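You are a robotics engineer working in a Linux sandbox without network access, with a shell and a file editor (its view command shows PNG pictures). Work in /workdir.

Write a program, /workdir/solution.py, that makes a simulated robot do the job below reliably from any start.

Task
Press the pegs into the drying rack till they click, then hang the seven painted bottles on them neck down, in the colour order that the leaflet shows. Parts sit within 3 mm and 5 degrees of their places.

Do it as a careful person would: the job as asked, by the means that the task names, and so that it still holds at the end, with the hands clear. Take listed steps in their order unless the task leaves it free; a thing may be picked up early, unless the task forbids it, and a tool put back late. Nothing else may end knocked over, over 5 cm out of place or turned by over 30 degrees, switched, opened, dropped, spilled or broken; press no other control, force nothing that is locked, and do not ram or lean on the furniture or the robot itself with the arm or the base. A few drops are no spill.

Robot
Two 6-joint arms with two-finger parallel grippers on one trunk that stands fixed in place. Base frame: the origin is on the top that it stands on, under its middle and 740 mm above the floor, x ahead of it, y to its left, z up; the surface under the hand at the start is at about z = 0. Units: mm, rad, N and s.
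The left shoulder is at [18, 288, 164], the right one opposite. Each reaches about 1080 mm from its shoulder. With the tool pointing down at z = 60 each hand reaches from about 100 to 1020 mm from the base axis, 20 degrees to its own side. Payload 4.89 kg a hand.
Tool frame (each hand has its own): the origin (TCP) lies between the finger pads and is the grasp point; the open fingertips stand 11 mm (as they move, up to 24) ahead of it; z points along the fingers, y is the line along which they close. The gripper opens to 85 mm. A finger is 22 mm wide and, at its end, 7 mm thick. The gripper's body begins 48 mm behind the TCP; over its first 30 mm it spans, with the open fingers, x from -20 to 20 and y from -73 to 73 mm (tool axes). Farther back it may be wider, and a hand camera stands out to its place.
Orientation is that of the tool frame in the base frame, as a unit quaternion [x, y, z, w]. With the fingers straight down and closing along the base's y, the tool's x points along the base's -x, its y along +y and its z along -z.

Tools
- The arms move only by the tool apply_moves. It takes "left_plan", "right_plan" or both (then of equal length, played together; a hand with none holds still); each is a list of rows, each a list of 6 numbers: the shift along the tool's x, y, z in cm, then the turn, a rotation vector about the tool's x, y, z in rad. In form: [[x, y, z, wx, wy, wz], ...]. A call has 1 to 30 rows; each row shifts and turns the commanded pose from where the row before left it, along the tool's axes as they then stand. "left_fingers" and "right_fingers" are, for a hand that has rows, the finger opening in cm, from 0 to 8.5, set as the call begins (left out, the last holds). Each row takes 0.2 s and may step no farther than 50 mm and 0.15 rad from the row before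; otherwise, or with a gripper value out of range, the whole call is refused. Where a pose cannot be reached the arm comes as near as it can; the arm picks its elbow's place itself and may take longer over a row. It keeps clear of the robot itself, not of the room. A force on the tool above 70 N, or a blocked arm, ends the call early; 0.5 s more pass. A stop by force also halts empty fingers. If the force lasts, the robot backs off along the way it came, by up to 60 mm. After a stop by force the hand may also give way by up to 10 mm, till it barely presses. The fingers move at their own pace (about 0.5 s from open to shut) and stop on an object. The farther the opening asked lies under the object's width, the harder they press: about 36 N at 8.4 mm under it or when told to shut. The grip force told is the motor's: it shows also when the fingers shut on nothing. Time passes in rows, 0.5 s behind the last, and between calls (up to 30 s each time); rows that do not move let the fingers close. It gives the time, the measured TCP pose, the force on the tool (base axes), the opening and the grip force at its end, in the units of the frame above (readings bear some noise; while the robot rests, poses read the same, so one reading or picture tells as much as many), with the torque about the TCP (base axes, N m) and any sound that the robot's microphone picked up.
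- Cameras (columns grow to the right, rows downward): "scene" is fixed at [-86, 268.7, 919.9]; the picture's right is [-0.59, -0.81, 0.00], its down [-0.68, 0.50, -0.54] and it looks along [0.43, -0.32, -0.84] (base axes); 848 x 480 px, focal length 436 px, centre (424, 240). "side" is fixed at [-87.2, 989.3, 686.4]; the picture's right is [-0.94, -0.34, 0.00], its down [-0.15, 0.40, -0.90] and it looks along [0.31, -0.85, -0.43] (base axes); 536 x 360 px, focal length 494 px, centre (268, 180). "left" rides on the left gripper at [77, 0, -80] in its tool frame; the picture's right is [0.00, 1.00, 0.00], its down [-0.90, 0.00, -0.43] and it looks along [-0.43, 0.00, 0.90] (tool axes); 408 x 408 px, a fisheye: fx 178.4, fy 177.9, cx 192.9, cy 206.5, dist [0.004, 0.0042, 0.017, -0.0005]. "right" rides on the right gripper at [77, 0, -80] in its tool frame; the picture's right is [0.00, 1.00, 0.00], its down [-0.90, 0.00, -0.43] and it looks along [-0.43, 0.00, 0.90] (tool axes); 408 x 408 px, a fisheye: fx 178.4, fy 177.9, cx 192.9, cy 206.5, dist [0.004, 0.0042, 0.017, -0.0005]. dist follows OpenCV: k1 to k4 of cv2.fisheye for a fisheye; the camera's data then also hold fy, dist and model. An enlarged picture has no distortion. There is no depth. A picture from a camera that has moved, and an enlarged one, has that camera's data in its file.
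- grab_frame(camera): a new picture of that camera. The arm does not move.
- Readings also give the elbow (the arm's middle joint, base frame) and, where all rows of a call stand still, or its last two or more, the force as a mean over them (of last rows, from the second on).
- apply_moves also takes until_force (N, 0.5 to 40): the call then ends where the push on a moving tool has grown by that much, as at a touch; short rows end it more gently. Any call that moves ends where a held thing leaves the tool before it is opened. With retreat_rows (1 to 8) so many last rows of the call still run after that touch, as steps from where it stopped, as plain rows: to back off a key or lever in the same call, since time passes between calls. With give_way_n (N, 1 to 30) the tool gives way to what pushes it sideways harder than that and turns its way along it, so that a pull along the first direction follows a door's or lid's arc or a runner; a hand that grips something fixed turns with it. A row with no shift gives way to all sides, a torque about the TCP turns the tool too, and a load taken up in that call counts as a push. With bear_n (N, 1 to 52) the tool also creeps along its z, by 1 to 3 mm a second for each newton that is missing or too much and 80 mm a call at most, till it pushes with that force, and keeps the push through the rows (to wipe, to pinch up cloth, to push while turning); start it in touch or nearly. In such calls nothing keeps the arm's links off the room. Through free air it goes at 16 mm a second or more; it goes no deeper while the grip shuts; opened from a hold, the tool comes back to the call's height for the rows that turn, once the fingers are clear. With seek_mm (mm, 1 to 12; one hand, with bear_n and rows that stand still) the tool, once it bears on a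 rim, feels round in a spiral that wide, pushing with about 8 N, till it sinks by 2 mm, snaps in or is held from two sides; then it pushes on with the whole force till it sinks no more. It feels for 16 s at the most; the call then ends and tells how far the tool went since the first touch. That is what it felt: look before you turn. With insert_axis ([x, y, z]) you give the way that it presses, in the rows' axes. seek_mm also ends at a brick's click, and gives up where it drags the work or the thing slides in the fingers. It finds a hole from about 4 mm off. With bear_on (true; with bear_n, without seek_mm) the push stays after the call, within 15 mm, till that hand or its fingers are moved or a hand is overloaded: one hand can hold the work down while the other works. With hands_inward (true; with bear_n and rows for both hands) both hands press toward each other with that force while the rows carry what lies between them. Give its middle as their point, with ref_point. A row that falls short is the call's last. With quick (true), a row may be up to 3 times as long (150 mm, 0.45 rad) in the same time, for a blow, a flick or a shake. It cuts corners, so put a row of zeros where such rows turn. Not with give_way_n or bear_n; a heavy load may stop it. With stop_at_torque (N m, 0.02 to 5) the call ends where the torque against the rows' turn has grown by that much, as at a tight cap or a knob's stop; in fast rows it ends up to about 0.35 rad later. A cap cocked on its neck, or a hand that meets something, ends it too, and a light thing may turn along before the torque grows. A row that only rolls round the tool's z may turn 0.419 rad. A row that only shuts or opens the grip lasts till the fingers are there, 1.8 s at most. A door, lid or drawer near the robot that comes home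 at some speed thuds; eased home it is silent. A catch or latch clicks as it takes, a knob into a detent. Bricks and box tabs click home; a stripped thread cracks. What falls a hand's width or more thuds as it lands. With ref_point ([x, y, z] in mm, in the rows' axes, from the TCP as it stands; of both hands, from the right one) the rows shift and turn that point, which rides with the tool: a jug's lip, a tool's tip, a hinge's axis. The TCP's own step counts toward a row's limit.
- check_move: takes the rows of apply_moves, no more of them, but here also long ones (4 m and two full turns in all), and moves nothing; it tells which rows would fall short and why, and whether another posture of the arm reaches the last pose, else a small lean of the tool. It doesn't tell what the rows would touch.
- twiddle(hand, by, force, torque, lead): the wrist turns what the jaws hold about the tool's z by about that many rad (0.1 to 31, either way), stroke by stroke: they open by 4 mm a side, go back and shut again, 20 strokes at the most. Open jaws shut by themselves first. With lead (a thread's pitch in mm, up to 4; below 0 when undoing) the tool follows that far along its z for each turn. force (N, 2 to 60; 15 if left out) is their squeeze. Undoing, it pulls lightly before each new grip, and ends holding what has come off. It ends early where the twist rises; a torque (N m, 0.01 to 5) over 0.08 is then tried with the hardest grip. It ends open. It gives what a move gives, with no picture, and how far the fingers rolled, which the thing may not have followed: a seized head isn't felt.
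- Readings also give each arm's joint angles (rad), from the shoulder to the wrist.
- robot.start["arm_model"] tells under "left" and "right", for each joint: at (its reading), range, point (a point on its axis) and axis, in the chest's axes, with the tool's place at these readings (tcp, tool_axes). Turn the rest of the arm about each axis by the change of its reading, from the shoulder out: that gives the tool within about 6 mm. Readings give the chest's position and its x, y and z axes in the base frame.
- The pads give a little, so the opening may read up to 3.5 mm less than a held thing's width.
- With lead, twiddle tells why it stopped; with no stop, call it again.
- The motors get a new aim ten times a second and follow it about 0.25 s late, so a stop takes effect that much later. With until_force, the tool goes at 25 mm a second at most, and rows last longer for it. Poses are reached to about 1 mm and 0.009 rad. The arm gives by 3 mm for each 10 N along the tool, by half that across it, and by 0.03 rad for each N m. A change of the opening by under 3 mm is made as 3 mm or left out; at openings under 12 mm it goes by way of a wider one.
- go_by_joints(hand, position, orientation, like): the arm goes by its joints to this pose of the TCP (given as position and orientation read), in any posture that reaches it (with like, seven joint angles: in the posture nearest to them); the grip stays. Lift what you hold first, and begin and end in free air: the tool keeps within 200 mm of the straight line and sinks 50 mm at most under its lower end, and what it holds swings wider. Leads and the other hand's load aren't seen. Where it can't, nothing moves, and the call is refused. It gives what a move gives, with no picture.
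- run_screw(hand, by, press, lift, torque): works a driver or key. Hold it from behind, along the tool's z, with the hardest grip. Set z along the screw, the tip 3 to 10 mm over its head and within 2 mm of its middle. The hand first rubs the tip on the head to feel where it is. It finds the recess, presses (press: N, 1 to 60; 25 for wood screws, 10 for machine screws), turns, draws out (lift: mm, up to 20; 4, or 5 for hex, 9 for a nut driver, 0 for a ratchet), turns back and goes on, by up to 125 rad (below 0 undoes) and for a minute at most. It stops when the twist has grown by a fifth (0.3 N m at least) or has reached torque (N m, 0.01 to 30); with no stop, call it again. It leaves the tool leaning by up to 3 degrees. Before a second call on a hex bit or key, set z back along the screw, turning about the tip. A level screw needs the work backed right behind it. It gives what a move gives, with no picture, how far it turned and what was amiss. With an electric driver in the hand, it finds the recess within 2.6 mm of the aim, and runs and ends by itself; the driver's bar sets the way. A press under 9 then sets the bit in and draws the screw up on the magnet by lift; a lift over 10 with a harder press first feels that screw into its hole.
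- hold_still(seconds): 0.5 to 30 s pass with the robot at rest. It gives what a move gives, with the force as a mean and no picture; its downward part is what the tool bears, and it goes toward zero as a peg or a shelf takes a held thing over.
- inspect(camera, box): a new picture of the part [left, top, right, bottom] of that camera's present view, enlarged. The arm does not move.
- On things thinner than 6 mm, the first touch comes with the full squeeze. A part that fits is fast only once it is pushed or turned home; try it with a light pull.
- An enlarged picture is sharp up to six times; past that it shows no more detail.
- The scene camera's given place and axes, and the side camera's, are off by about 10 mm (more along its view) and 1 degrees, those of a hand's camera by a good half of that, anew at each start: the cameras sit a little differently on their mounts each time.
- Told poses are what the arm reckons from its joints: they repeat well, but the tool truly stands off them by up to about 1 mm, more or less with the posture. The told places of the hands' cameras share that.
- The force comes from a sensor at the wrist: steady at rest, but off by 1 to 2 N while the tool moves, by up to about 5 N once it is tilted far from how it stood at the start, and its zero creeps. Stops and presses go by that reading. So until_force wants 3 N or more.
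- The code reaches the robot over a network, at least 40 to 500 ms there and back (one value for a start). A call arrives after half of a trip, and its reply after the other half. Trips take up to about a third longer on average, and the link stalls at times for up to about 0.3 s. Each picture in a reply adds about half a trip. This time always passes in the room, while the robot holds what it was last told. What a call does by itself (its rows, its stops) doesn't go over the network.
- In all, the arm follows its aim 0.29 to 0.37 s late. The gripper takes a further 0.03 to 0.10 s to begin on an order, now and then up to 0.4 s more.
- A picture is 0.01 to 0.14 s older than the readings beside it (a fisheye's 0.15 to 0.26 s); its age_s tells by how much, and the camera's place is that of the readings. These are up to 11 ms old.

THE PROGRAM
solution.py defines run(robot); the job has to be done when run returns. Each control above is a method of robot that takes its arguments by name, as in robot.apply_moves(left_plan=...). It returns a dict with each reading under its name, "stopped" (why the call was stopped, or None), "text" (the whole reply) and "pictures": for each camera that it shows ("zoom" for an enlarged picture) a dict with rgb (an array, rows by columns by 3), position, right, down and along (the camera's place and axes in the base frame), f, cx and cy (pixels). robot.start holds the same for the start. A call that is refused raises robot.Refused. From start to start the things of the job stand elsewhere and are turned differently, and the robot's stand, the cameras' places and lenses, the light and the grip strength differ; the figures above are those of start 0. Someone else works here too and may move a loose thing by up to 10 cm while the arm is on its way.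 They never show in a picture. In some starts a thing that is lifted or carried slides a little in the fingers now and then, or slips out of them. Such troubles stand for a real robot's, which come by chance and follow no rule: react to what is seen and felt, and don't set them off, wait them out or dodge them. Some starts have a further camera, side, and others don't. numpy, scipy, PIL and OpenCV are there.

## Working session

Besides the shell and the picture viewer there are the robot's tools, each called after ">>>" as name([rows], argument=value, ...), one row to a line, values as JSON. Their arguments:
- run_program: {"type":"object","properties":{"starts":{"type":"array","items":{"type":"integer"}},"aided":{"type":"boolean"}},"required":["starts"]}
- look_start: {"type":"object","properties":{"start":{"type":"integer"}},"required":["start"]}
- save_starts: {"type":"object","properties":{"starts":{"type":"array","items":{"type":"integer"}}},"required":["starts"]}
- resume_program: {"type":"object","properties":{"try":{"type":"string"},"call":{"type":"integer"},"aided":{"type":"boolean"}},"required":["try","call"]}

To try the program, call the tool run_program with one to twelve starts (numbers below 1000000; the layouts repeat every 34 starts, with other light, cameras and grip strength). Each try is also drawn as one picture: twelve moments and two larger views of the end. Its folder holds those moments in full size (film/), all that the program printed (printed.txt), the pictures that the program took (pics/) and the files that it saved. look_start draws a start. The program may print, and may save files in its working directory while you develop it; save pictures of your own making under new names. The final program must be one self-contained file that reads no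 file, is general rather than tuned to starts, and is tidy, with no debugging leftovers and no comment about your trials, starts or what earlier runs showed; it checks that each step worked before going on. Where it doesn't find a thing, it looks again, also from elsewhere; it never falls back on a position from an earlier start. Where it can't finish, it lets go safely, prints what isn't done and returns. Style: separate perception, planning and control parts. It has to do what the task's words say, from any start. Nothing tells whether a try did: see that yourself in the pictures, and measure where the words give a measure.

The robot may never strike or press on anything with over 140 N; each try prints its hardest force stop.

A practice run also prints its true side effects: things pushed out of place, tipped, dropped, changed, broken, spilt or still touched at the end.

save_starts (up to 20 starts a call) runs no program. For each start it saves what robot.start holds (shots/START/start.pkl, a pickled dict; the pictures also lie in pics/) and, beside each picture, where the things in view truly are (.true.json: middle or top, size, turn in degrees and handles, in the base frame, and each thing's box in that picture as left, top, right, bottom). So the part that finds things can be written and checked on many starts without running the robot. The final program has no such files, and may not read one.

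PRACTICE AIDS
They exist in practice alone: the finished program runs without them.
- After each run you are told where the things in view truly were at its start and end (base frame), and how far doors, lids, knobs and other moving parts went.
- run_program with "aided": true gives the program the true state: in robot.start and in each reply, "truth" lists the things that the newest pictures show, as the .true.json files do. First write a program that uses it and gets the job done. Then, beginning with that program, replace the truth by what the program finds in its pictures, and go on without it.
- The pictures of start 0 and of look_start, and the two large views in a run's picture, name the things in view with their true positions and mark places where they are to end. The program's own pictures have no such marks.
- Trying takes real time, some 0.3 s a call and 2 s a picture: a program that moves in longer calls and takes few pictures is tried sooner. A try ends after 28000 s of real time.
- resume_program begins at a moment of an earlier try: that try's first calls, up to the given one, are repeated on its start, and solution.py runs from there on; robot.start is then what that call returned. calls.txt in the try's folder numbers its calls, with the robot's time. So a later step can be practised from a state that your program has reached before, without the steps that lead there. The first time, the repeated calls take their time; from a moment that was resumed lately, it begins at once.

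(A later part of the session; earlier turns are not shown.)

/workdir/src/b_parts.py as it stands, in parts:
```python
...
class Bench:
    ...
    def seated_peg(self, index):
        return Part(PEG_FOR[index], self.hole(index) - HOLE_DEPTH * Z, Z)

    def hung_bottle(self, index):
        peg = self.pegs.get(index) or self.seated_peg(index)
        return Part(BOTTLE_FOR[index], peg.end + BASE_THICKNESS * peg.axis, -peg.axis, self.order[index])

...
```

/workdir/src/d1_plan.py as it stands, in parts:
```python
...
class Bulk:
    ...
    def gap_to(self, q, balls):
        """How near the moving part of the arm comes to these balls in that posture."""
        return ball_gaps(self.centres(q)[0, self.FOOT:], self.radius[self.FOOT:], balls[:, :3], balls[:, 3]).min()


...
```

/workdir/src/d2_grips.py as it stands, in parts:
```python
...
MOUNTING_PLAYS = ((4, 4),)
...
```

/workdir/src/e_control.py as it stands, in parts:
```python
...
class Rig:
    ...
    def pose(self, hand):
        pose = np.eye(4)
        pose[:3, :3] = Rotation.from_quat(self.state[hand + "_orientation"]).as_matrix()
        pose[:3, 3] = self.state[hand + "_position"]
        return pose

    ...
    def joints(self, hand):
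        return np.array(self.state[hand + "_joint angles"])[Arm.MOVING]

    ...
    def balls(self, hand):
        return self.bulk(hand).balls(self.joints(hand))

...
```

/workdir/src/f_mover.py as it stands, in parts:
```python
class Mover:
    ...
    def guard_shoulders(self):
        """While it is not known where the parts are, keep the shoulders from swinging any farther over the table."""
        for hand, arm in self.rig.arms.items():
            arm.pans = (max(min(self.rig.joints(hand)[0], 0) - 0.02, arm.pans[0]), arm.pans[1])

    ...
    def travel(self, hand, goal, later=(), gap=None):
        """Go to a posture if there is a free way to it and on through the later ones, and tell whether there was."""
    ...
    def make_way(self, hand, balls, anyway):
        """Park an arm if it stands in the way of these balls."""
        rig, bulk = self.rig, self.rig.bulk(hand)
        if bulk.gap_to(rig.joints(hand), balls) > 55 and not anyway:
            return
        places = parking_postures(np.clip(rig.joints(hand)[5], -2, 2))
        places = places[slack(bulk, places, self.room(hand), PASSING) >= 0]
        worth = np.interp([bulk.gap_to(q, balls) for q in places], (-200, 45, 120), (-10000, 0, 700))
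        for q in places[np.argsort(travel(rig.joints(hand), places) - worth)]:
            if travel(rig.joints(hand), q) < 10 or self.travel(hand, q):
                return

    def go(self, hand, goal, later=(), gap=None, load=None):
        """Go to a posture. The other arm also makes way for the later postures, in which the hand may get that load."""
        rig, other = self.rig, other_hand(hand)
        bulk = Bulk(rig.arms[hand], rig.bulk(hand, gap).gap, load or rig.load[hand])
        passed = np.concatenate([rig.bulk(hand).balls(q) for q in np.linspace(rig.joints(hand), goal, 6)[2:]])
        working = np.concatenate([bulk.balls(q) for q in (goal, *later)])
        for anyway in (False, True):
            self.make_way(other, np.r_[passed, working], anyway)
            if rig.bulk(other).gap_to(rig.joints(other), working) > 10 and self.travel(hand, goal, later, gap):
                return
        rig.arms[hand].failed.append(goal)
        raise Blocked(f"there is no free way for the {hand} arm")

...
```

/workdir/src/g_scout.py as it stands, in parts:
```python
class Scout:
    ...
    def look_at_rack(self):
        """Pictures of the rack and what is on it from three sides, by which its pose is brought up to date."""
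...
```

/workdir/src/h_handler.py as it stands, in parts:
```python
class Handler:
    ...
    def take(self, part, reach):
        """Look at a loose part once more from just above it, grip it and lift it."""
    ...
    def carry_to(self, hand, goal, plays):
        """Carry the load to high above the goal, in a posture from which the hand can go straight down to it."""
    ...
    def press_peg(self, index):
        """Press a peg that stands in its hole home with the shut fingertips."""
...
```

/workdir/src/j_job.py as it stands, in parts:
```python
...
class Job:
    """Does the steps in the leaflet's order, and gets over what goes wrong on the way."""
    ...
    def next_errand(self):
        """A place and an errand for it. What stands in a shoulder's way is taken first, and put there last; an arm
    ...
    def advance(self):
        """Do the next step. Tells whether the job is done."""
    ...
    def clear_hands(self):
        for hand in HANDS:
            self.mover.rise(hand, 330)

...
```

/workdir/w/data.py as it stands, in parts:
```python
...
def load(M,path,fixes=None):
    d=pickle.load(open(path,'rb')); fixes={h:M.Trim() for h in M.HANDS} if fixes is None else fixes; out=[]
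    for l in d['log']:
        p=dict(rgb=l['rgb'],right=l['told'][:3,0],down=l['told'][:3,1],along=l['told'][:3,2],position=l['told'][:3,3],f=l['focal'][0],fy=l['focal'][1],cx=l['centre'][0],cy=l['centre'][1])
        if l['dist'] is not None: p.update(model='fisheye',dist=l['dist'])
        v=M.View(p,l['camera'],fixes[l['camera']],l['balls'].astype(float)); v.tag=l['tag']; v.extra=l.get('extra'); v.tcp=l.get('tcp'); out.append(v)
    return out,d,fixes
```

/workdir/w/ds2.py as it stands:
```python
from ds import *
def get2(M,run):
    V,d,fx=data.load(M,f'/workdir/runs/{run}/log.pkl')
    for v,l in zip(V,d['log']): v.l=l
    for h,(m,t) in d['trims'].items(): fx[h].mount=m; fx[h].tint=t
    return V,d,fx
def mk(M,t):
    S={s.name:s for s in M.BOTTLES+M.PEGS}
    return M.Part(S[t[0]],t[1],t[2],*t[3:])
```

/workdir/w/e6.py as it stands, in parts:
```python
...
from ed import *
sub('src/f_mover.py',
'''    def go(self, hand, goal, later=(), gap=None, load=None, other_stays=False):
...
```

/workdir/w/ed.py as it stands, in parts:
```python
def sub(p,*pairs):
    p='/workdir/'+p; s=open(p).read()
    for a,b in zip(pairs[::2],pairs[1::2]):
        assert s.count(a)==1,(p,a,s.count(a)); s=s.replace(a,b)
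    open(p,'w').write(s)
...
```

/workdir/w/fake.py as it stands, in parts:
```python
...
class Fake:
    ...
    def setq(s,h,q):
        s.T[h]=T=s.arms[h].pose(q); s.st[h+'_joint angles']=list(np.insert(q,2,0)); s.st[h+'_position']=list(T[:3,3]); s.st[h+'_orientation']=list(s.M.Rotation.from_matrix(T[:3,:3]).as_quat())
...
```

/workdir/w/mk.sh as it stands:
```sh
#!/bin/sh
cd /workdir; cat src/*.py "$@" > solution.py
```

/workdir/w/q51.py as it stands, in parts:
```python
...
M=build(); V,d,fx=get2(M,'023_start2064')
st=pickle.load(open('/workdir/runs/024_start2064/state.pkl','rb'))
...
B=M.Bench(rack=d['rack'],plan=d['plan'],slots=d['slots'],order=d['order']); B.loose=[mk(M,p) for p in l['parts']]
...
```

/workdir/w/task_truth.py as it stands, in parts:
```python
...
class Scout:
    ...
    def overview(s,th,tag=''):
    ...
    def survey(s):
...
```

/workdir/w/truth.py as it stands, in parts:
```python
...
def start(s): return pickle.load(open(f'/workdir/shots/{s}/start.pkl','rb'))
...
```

```bash
cd /workdir; du -sh runs; df -h . | tail -1; ls -la runs/023_*/log.pkl; cat w/data.py; cat src/c3_outline.py; sed -n 30,86p src/a_head.py; sed -n 1,58p src/b_parts.py
```

```text
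12G	runs
/dev/vda        252G   14G   68G  17% /
-rw-r--r-- 1 agent agent 56206758 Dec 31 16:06 runs/023_start2062/log.pkl
-rw-r--r-- 1 agent agent 37976410 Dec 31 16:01 runs/023_start2064/log.pkl
-rw-r--r-- 1 agent agent 57222634 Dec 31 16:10 runs/023_start2065/log.pkl
-rw-r--r-- 1 agent agent 55702046 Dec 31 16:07 runs/023_start2072/log.pkl
import pickle,numpy as np
def load(M,path,fixes=None):
    d=pickle.load(open(path,'rb')); fixes={h:M.Trim() for h in M.HANDS} if fixes is None else fixes; out=[]
    for l in d['log']:
        p=dict(rgb=l['rgb'],right=l['told'][:3,0],down=l['told'][:3,1],along=l['told'][:3,2],position=l['told'][:3,3],f=l['focal'][0],fy=l['focal'][1],cx=l['centre'][0],cy=l['centre'][1])
        if l['dist'] is not None: p.update(model='fisheye',dist=l['dist'])
        v=M.View(p,l['camera'],fixes[l['camera']],l['balls'].astype(float)); v.tag=l['tag']; v.extra=l.get('extra'); v.tcp=l.get('tcp'); out.append(v)
    return out,d,fixes


# ======================================================================================
# Perception: laying known outlines on a picture's edges
# ======================================================================================

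class Edges:
    """How clear an edge of each direction is at each pixel of a picture, from 0 to 1."""

    DIRECTIONS, FAINT = 12, 0.012

    def __init__(self, rgb):
        self.rgb = rgb
        dx, dy = self.slopes()
        cos2, sin2 = (dx * dx - dy * dy).sum(2), 2 * (dx * dy).sum(2)
        energy = cv2.GaussianBlur((dx * dx + dy * dy).sum(2), (0, 0), 3)
        strength, angle = np.hypot(cos2, sin2), np.arctan2(sin2, cos2)
        clarity = np.minimum(strength / (2 * energy + self.FAINT ** 2), 1)
        self.maps = np.array([255 * clarity * np.exp(4 * (np.cos(angle - 2 * np.pi * k / self.DIRECTIONS) - 1))
                              for k in range(self.DIRECTIONS)]).astype(np.uint8)

    @lru_cache(maxsize=6)
    def slopes(self):
        """How brightness and two tints change from column to column and from row to row."""
        red, green, blue = np.moveaxis(np.log(cv2.GaussianBlur(self.rgb.astype(np.float32), (0, 0), 0.9) + 14), -1, 0)
        tones = np.dstack([(red + green + blue) / 3, 1.5 * (red - green), red + green - 2 * blue])
        return [cv2.Sobel(tones, -1, *way, scale=1 / 8) for way in ((1, 0), (0, 1))]

    @lru_cache(maxsize=30)
    def within(self, reach):
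        """The clearest edges within so many pixels."""
        disc = cv2.getStructuringElement(cv2.MORPH_ELLIPSE, (2 * reach + 1,) * 2)
        return np.array([cv2.blur(cv2.dilate(one, disc), (reach | 1,) * 2) for one in self.maps])

    def at(self, pixels, normals, reach):
        maps = self.within(int(min(reach, 16) + 0.4)) if reach >= 0.6 else self.maps
        direction = np.rint(np.arctan2(normals[..., 1], normals[..., 0]) / np.pi * self.DIRECTIONS).astype(int)
        x, y = (np.clip(np.rint(pixels[..., k]), 0, maps.shape[2 - k] - 1).astype(int) for k in (0, 1))
        return maps[direction % self.DIRECTIONS, y, x] / 255

    def nearest(self, pixels, normals, reach):
        """How far along each normal the likeliest edge lies, in pixels, and how clear it is."""
        steps = np.arange(-reach - 0.5, reach + 0.6, 0.25)
        along = np.array([-1.5, 0, 1.5])[:, None, None] * (normals[:, ::-1] * [1, -1])
        lines = (pixels + along)[:, :, None] + steps[:, None] * normals[:, None]
        slope = sum(sample(slopes, lines).mean(0) * normals[:, k, None, None] for k, slopes in enumerate(self.slopes()))
        slope = norm(slope)
        peaks = np.pad((slope[:, 1:-1] >= slope[:, :-2]) & (slope[:, 1:-1] >= slope[:, 2:]), ((0, 0), (1, 1)))
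        best = (peaks * np.minimum(slope, 6 * self.FAINT) * np.exp(-0.5 * (steps / reach) ** 2)).argmax(1)
        near = np.maximum(slope - 0.8 * slope[np.arange(len(best)), best, None], 0) * (np.abs(steps - steps[best, None]) < 1.3)
        shift = near @ steps / np.maximum(near.sum(1), 1e-9)
        return shift, peaks.any(1) * self.at(pixels + shift[:, None] * normals, normals, 0)


def ring(middle, axis, radius, count):
    """Points on a circle, and its tangents there."""
    first, second = across(axis)
    turns = np.arange(count)[:, None] * 2 * np.pi / count
    outward = np.cos(turns) * first + np.sin(turns) * second
    return middle + radius * outward, np.cross(axis, outward)


def part_outline(part, eye, exposed=None):
    """Points on a part's outline as it is seen from the eye, and the outline's tangents there. The function exposed
    tells which points stand free of what holds the part."""
    shape, axis = part.shape, part.axis
    up = dot(eye - part.foot, axis)
    toward = eye - part.foot - up * axis
    height = np.arange(3, shape.length - 2, 2.0)
    radius, slope = shape.radius_at(height), (shape.radius_at(height + 2) - shape.radius_at(height - 2)) / 4
    cosine = (radius - slope * (height - up)) / max(norm(toward), 1e-6)
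    height, radius, slope, cosine = (values[np.abs(cosine) < 0.95, None] for values in (height, radius, slope, cosine))
    pieces = []
    for side in (-1, 1):
        outward = cosine * unit(toward) + side * np.sqrt(1 - cosine ** 2) * np.cross(axis, unit(toward))
        pieces.append((part.point(height[:, 0]) + radius * outward, unit(outward - slope * axis)))
    for height, radius in shape.profile:
        points, tangents = ring(part.point(height), axis, radius, 48)
        normals = unit(np.cross(tangents, points - eye))
        pieces.append((points, normals * np.sign(dot(normals, points - part.point(height)))[:, None]))
    points, normals = map(np.concatenate, zip(*pieces))
    sight = unit(points - eye)
    depths = np.sinh(np.linspace(-4, 4, 41))[:, None, None] * shape.length / 30
    clear = part_distance(points + 0.15 * normals + depths * sight, part).min(0) > 0
    if exposed:
        clear &= exposed(points)
    pieces = [(points[clear], np.cross(sight, normals)[clear])]
    if dot(unit(eye - part.end), axis) > 0.35:
        pieces += [ring(part.end, axis, radius, 32) for radius in shape.rims]
    return tuple(map(np.concatenate, zip(*pieces)))


def part_balls(parts):
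    """Balls (x, y, z, radius) that fill these parts."""
    return np.reshape([(*part.point(height), part.shape.radius_at(height)) for part in parts
                       for height in np.arange(0.7 * part.shape.radius, part.shape.length - 4, 0.6 * part.shape.radius + 2)], (-1, 4))


class Trace:
    """An outline in one view: evenly spread points of it that can be seen, with their tangents."""

    def __init__(self, view, points, tangents, screens):
        pixels = view.project(points)
        spacing = max(4.0, np.ptp(pixels, axis=0).max() / 45)
        turn = np.arctan2(*(view.project(points + 0.1 * tangents) - pixels).T) % np.pi
        even = np.unique(np.c_[pixels // spacing, turn // 0.8], axis=0, return_index=True)[1]
        seen = even[view.holds(pixels[even], 4) & ~hidden(view.eye, points[even], np.r_[view.balls, screens])]
        self.view, self.points, self.tangents, self.share = view, points[seen], tangents[seen], len(seen) / len(even)
        self.scale = view.scale(points.mean(0))

    def lines(self, poses):
        """Pixels and normals of the outline when it is moved by each of the poses."""
        turns = np.swapaxes(poses[..., :3, :3], -1, -2)
        points = self.points @ turns + poses[..., None, :3, 3]
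        pixels = self.view.project(points)
        return pixels, unit(self.view.project(points + 0.1 * self.tangents @ turns) - pixels)[..., ::-1] * [1, -1]

    def clarity(self, poses, reach):
        """How clear an edge each point has within so many mm."""
        pixels, normals = self.lines(poses)
        return self.view.edges.at(pixels, normals, reach * self.scale) * self.view.holds(pixels)


@dataclass
class Fit:
    """The move that lays an outline best on the edges, the edges' mean clarity along it, and in how many views' worth
    of pictures it can be seen."""

    move: np.ndarray
    clarity: float = 0.0
    seen: float = 0.0


def fit_outline(views, outline, frame, spread, screens=NO_BALLS, tries=1500):
    """Find the move of a thing that lays its outline on the edges of these views.

    outline(move, eye) gives its points and tangents. Spread tells how far it may be shifted along and turned about each
    axis of the frame, as standard deviations. Screens are balls that may hide it."""
    spread, random = np.asarray(spread, float), np.random.default_rng(0)
    free = np.flatnonzero(spread)

    def moves(vectors):
        full = np.zeros(vectors.shape[:-1] + (6,))
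        full[..., free] = vectors * spread[free]
        return frame @ pose_from_vector(full) @ np.linalg.inv(frame)

    def traced(vector):
        traces = [Trace(view, *outline(moves(vector), view.eye), screens) for view in views]
        return [trace for trace in traces if trace.share > 0.2], np.linalg.inv(moves(vector))

    def clarity(vectors, reach, weights=None):
        each = np.concatenate([trace.clarity(moves(vectors) @ back, reach) for trace in traces], -1)
        return np.average(each, -1, weights)

    def shifts(vector):
        return np.concatenate([dot(trace.lines(moves(vector) @ back)[0] - pixels, normals)
                               for trace, (pixels, normals) in zip(traces, lines)])

    vector = np.zeros(len(free))
    traces, back = traced(vector)
    if not traces:
        return Fit(np.eye(4))
    lines = [trace.lines(np.eye(4)) for trace in traces]
    scales = np.concatenate([np.full(len(trace.points), trace.scale) for trace in traces])
    slopes = np.array([shifts(0.01 * step) / 0.01 / scales for step in np.eye(len(free))]).T
    # The search starts wide on blurred edges and narrows, most in those directions in which the outline moves most.
    # Points that are alone in telling some direction, such as those at a peg's tip, count more.
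    stiffness = slopes.T @ slopes / len(slopes)
    leverage = dot(slopes @ np.linalg.inv(stiffness + 0.03 * np.eye(len(free))), slopes)
    reach, finest = 0.45 * np.sqrt(np.trace(stiffness) / len(free)), 1.2 / np.median(scales)
    vectors = random.normal(size=(tries, len(free))) * random.uniform(0.3, 1.6, (tries, 1))
    while True:
        worth = clarity(vectors, max(reach, finest), leverage + leverage.mean() / 2) - 0.004 * dot(vectors, vectors)
        best = vectors[np.argsort(-worth)[:tries // 30]]
        if reach < 0.7 * finest:
            break
        scatter = np.linalg.cholesky(np.linalg.inv(4 * np.eye(len(free)) + stiffness / (0.6 * reach) ** 2))
        vectors, reach = np.r_[best, np.repeat(best, 14, 0) + random.normal(size=(14 * len(best), len(free))) @ scatter.T], reach * 0.55
    vector = best[0]
    for reach in (4, 2.5, 2):
        traces, back = traced(vector)
        if not traces:
            return Fit(np.eye(4))
        lines = [trace.lines(np.eye(4)) for trace in traces]
        wanted, weight = map(np.concatenate, zip(*[trace.view.edges.nearest(*line, reach) for trace, line in zip(traces, lines)]))
        slopes, step = np.array([shifts(vector + 0.01 * step) / 0.01 for step in np.eye(len(free))]).T, np.zeros(len(free))
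        for _ in range(6):
            trust = 0.25 * weight / (1 + ((slopes @ step - wanted) / (0.3 * reach)) ** 2)
            step = np.linalg.solve(slopes.T * trust @ slopes + np.eye(len(free)), slopes.T @ (trust * wanted) - vector)
        vector = vector + step
    return Fit(moves(vector), clarity(vector, finest), sum(trace.share for trace in traces))


def fit_part(views, part, frame, spread, others=(), exposed=None, tries=1500):
    """The part where its outline lies best on the edges, and the fit."""
    fit = fit_outline(views, lambda move, eye: part_outline(part.moved(move), eye, exposed), frame, spread,
                      part_balls([other for other in others if other is not part]), tries)
    return part.moved(fit.move), fit
def dot(a, b):
    return np.sum(np.multiply(a, b), axis=-1)


def norm(v):
    return np.linalg.norm(v, axis=-1)


def heading(angle):
    """The level unit vector(s) at that angle from the base's x."""
    return np.stack([np.cos(angle), np.sin(angle), np.zeros_like(angle)], -1)


def pose_of(position, x, z):
    """Pose(s) from an origin, a z axis and an x axis that is made square to it."""
    position, x, z = np.broadcast_arrays(np.asarray(position, float), x, unit(z))
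    x = unit(x - dot(x, z)[..., None] * z)
    pose = np.zeros(z.shape[:-1] + (4, 4))
    pose[..., :3, :] = np.stack([x, np.cross(z, x), z, position], -1)
    pose[..., 3, 3] = 1
    return pose


def pose_from_vector(vector):
    """Pose(s) from six numbers: a shift and a rotation vector."""
    vector = np.asarray(vector, float)
    pose = np.zeros(vector.shape[:-1] + (4, 4))
    pose[..., :3, :3] = Rotation.from_rotvec(vector[..., 3:]).as_matrix()
    pose[..., :3, 3], pose[..., 3, 3] = vector[..., :3], 1
    return pose


def step_between(start, end):
    """Shift and rotation vector that lead from one pose to the other, in the first one's axes."""
    step = np.linalg.inv(start) @ end
    return np.r_[step[:3, 3], Rotation.from_matrix(step[:3, :3]).as_rotvec()]


def shifted(pose, shift):
    pose = np.array(pose)
    pose[..., :3, 3] += shift
    return pose


def place(pose, points):
    return np.asarray(points) @ pose[:3, :3].T + pose[:3, 3]


def across(axis):
    """Two unit vectors square to the axis and to each other; the first one is level."""
    first = X if abs(axis[2]) > 0.999 else np.cross(Z, axis)
    first = unit(first - dot(first, axis) * axis)
    return first, np.cross(axis, first)


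def angle_between(a, b):
    return np.arccos(np.clip(dot(unit(a), unit(b)), -1, 1))


# ======================================================================================
# The things of the job
# ======================================================================================

@dataclass(frozen=True)
class Shape:
    """A body of revolution, given as (height, radius) from its foot up, and the radii of the circles on its top."""

    name: str
    profile: tuple
    rims: tuple

    @property
    def length(self):
        return self.profile[-1][0]

    @property
    def radius(self):
        return max(radius for _, radius in self.profile)

    def radius_at(self, height):
        return np.interp(height, *zip(*self.profile))


CORDIAL = Shape("cordial bottle", ((0, 21), (1, 23), (4, 24), (72, 24), (78, 23.4), (84, 21.2), (90, 18), (96, 15),
                                   (102, 12.6), (108, 11.5), (124, 11.5), (126, 12), (129, 12), (130, 11.2)), (9, 12))
MINI = Shape("mini bottle", ((0, 17), (1, 19), (4, 20), (53, 20), (58, 19.5), (63, 18), (68, 15.6), (73, 13.2),
                             (78, 11.8), (82, 11.5), (94, 11.5), (96, 12), (99, 12), (100, 11.2)), (9, 12))
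LONG_PEG = Shape("long peg", ((0, 3.5), (1.5, 5), (163.5, 5), (165, 3.5)), (3.4,))
SHORT_PEG = Shape("short peg", ((0, 3.5), (1.5, 5), (133.5, 5), (135, 3.5)), (3.4,))
BOTTLES = (CORDIAL, MINI)
PEGS = (LONG_PEG, SHORT_PEG)

RACK_SIZE, RACK_COLOUR = np.array([140.0, 300.0, 28.0]), np.array([215, 205, 186])
HOLE_RADIUS, HOLE_DEPTH = 5.5, 20.0
# The places in the rack's frame (x toward the row of three), each row from the left, with what belongs there.
HOLES = np.array([[36, y, 0] for y in (70, 0, -70)] + [[-36, y, 0] for y in (105, 35, -35, -105)], float)
PEG_FOR = (LONG_PEG,) * 3 + (SHORT_PEG,) * 4
BOTTLE_FOR = (CORDIAL,) * 3 + (MINI,) * 4
BASE_THICKNESS = 4.0
BOARD_TOP = 9.0
HOLDER_TOP, HOLDER_FLOOR, HOLDER_WIDTH, HOLDER_PITCH = 44.0, 12.0, 32.0, 42.0
# The leaflet leans back. Its plan of the rack, drawn to a scale, lies so far up it and to the right of its middle.
LEAFLET_LEAN, LEAFLET_SIZE = 0.54, np.array([310.0, 420.0])
PLAN_SCALE, PLAN_UP, PLAN_RIGHT = 0.465, 64.5, 126.0


@dataclass(eq=False)
class Part:
    """A peg or a bottle: the middle of its foot, and the way from there to its other end."""

    shape: Shape
    foot: np.ndarray
    axis: np.ndarray
    colour: str = ""
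```

```bash
cd /workdir; cat w/ed.py; python - <<'EOF'
import sys; sys.path.insert(0,'w')
from ed import *
sub('src/f_mover.py','''        """Park an arm if it stands in the way of these balls."""
        rig, bulk = self.rig, self.rig.bulk(hand)
        if bulk.gap_to(rig.joints(hand), balls) > 55 and not anyway:
            return
''','''        """Park an arm if it stands in the way of these balls. Tells False if it finds no way to do so."""
        rig, bulk = self.rig, self.rig.bulk(hand)
        if bulk.gap_to(rig.joints(hand), balls) > 55 and not anyway:
            return True
''','''        for q in places[np.argsort(travel(rig.joints(hand), places) - worth)]:
            if travel(rig.joints(hand), q) < 10 or self.travel(hand, q):
                return
''','''        return any(travel(rig.joints(hand), q) < 10 or self.travel(hand, q)
                   for q in places[np.argsort(travel(rig.joints(hand), places) - worth)])
''','''        """Go to a posture. The other arm also makes way for the later postures, in which the hand may get that load."""''',
'''        """Go to a posture. The other arm also makes way for the later postures, in which the hand may get that load;
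        where this arm hems it in, this one steps aside first."""''',
'''            self.make_way(other, np.r_[passed, working], anyway)
''','''            if not self.make_way(other, np.r_[passed, working], anyway) and anyway:
                self.make_way(hand, rig.balls(other), True)
                self.make_way(other, np.r_[passed, working], True)
''')
EOF
cd w; cat > q53.py <<'EOF'
from q51 import *
from fake import Fake
fk=Fake(2064%34,M)
for h in M.HANDS: fk.setq(h,q[h]); fk.st[h+'_finger_gap']=st[h+'_finger_gap']
fk.start.update(fk.st)
job=M.Job(fk); job.rig.load['left']=load
for k in ('rack','plan','slots','order','loose'): setattr(job.bench,k,getattr(B,k))
pegs=[p for p in B.loose if p.shape in M.PEGS]; job.bench.loose=[p for p in B.loose if p.shape not in M.PEGS]
job.bench.pegs={i:job.bench.seated_peg(i) for i in range(7)}
f=job.rig.follow
def follow(h,way,*a,**k): print(h,np.round(way[-1],2),len(way)); return f(h,way,*a,**k)
job.rig.follow=follow
t=time.time(); job.handler.carry_to('left',job.bench.hung_bottle(5),M.MOUNTING_PLAYS); print('ok',time.time()-t)
EOF
python q53.py
```

```text
def sub(p,*pairs):
    p='/workdir/'+p; s=open(p).read()
    for a,b in zip(pairs[::2],pairs[1::2]):
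        assert s.count(a)==1,(p,a,s.count(a)); s=s.replace(a,b)
    open(p,'w').write(s)
def between(p,a,b,new):
    p='/workdir/'+p; s=open(p).read(); i=s.index(a); j=s.index(b,i) if b else len(s)
    open(p,'w').write(s[:i]+new+s[j:])
left (np.float64(-2.97206), np.float64(2.97206)) 1.1263400000000001
right (np.float64(-2.97206), np.float64(2.97206)) 0.5633300000000001
left [ 1.   -0.3   1.65  1.35  1.57  1.59] 2
right [ 1.5  -0.6   1.5   0.9   1.57  2.  ] 2
left [1.09 0.39 1.2  1.58 1.57 1.61] 2
ok 21.938884496688843
```

```bash
cd /workdir; cat > w/drop.py <<'EOF'


def _work(self):
    rig, bench, handler = self.rig, self.bench, self.handler
    rnd = np.random.default_rng(int(abs(rig.state["left_position"][0] * 1000 + rig.state["right_position"][1] * 77)))
    self.scout.survey()
    keep = rnd.integers(1, 4)
    while len(bench.clicked) < keep:
        try:
            for index in bench.pegs.keys() - bench.clicked: handler.press_peg(index)
            if len(bench.clicked) < keep: self.advance()
        except Trouble as t:
            print("0 setback", t); self.stale |= isinstance(t, (Dropped, Moved)); keep -= 1
    class Cut(Exception): pass
    follow = rig.follow
    def cut(hand, way, gap=None, pace=1.0):
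        if rig.load[hand] is None: return follow(hand, way, gap, pace)
        dense = np.concatenate([np.linspace(a, b, 30)[1:] for a, b in zip(way, way[1:])])
        k = int(rnd.uniform(0.05, 0.9) ** 0.7 * (len(dense) - 3)) + 1
        follow(hand, np.r_[[way[0]], dense[:k]], gap, pace)
        follow(hand, dense[k - 1:k + max(3, len(dense) // 6)], 22, pace)
        print("0 dropped at", rig.pose(hand)[:3, 3]); rig.load[hand] = None
        raise Cut
    fake = {}
    for _ in range(4):
        try:
            bench.pegs.update(fake); index, errand = self.next_errand()
            for i in fake: del bench.pegs[i]
            handler.take(errand.part, errand.pick)
            rig.follow = cut
            handler.carry_to(errand.pick.hand, bench.seated_peg(index), MOUNTING_PLAYS)
        except Cut:
            fake[index] = bench.seated_peg(index)
        except Trouble as t:
            print("0 setback", t)
            for i in fake: bench.pegs.pop(i, None)
        rig.follow = follow
    print("0 MARK", rig.state["time"])
    self.clear_hands()
    self.scout.look_at_rack()
    self.mover.guard_shoulders()
    for _ in range(3):
        self.scout.overview()
Job.work = _work
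EOF
w/mk.sh w/drop.py w/dev.py; sed -n 1,40p w/task_truth.py
```

```text
import pickle
def part_of(t):
    sh={s.name:s for s in BOTTLES+PEGS}.get(t['name'])
    if sh is None: return None
    c=np.array(t['centre'],float); y=np.radians(t['yaw']); ti=np.radians(t['tilt'])
    a=np.array([np.sin(y)*np.sin(ti),-np.cos(y)*np.sin(ti),np.cos(ti)])
    if t['tilt']<3: a=Z.copy()
    if abs(t['tilt']-90)<4: a=unit(a*[1,1,0])
    return Part(sh,c-a*sh.length/2,a)
class Scout:
    def __init__(s,rig,mover,bench): s.rig,s.mover,s.bench=rig,mover,bench; s.log=[]
    def keep(s,tag,v,extra=None):
        s.log.append(dict(tag=tag,camera=v.camera,rgb=v.rgb,told=v.told,focal=v.focal,centre=v.centre,dist=v.dist,balls=v.balls.astype(np.float32),tcp=s.rig.pose(v.camera),extra=extra,gap=s.rig.gap(v.camera),time=s.rig.state['time']))
    def truth(s,h):
        s.last=s.rig.robot.grab_frame(camera=h).get('truth',[])
        for t in s.last:
            if t['name']=='drying rack' and s.bench.rack is not None and norm(t['centre'][:2]-s.bench.rack[:2,3])>1.5: print('RACK',t['centre'],t['yaw'])
        return s.last
    def overview(s,th,tag=''):
        rig,mv=s.rig,s.mover
        for h,y in (('left',130),('left',400),('right',-130),('right',-400),('right',-660),('left',-130)):
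            T=np.array([330,y,0.])
            try: mv.look_from([h],T,(460,540),(0,0.25,0.5,0.75),lambda p,l:4000*-l[:,2])
            except Trouble as e: print('NOLOOK',h,y); continue
            s.keep(tag+'wide',rig.picture(h))
            for dx in (-130,130):
                for dy in (-115,115): s.keep(tag+'tile',rig.close_up(h,T+[dx,dy,0],165))
            for t in s.truth(h):
                if not any(t['name']==u['name'] and norm(np.subtract(t['centre'],u['centre']))<15 for u in th): th.append(t)
        return th
    def survey(s):
        rig,mv,B=s.rig,s.mover,s.bench; th=list(rig.robot.start['truth'])
        B.boxes={i:b for i,b in enumerate([(pose_of([510,0,0],X,Z),np.array([250,2000,180])),(pose_of([640,0,0],X,Z),np.array([150,2000,270])),(pose_of([1170,0,0],X,Z),np.array([500,2000,2000]))])}
        for h in HANDS: rig.arms[h].pans=(min(rig.joints(h)[0],0)-0.02,3)
        for h in HANDS: mv.unfold(h)
        th=s.overview(th)
        s.th=th
        parts=[p for p in map(part_of,th) if p is not None]
        P=np.array([p.middle for p in parts if p.shape in PEGS]); bc=P.mean(0)-[110,0,0]
```

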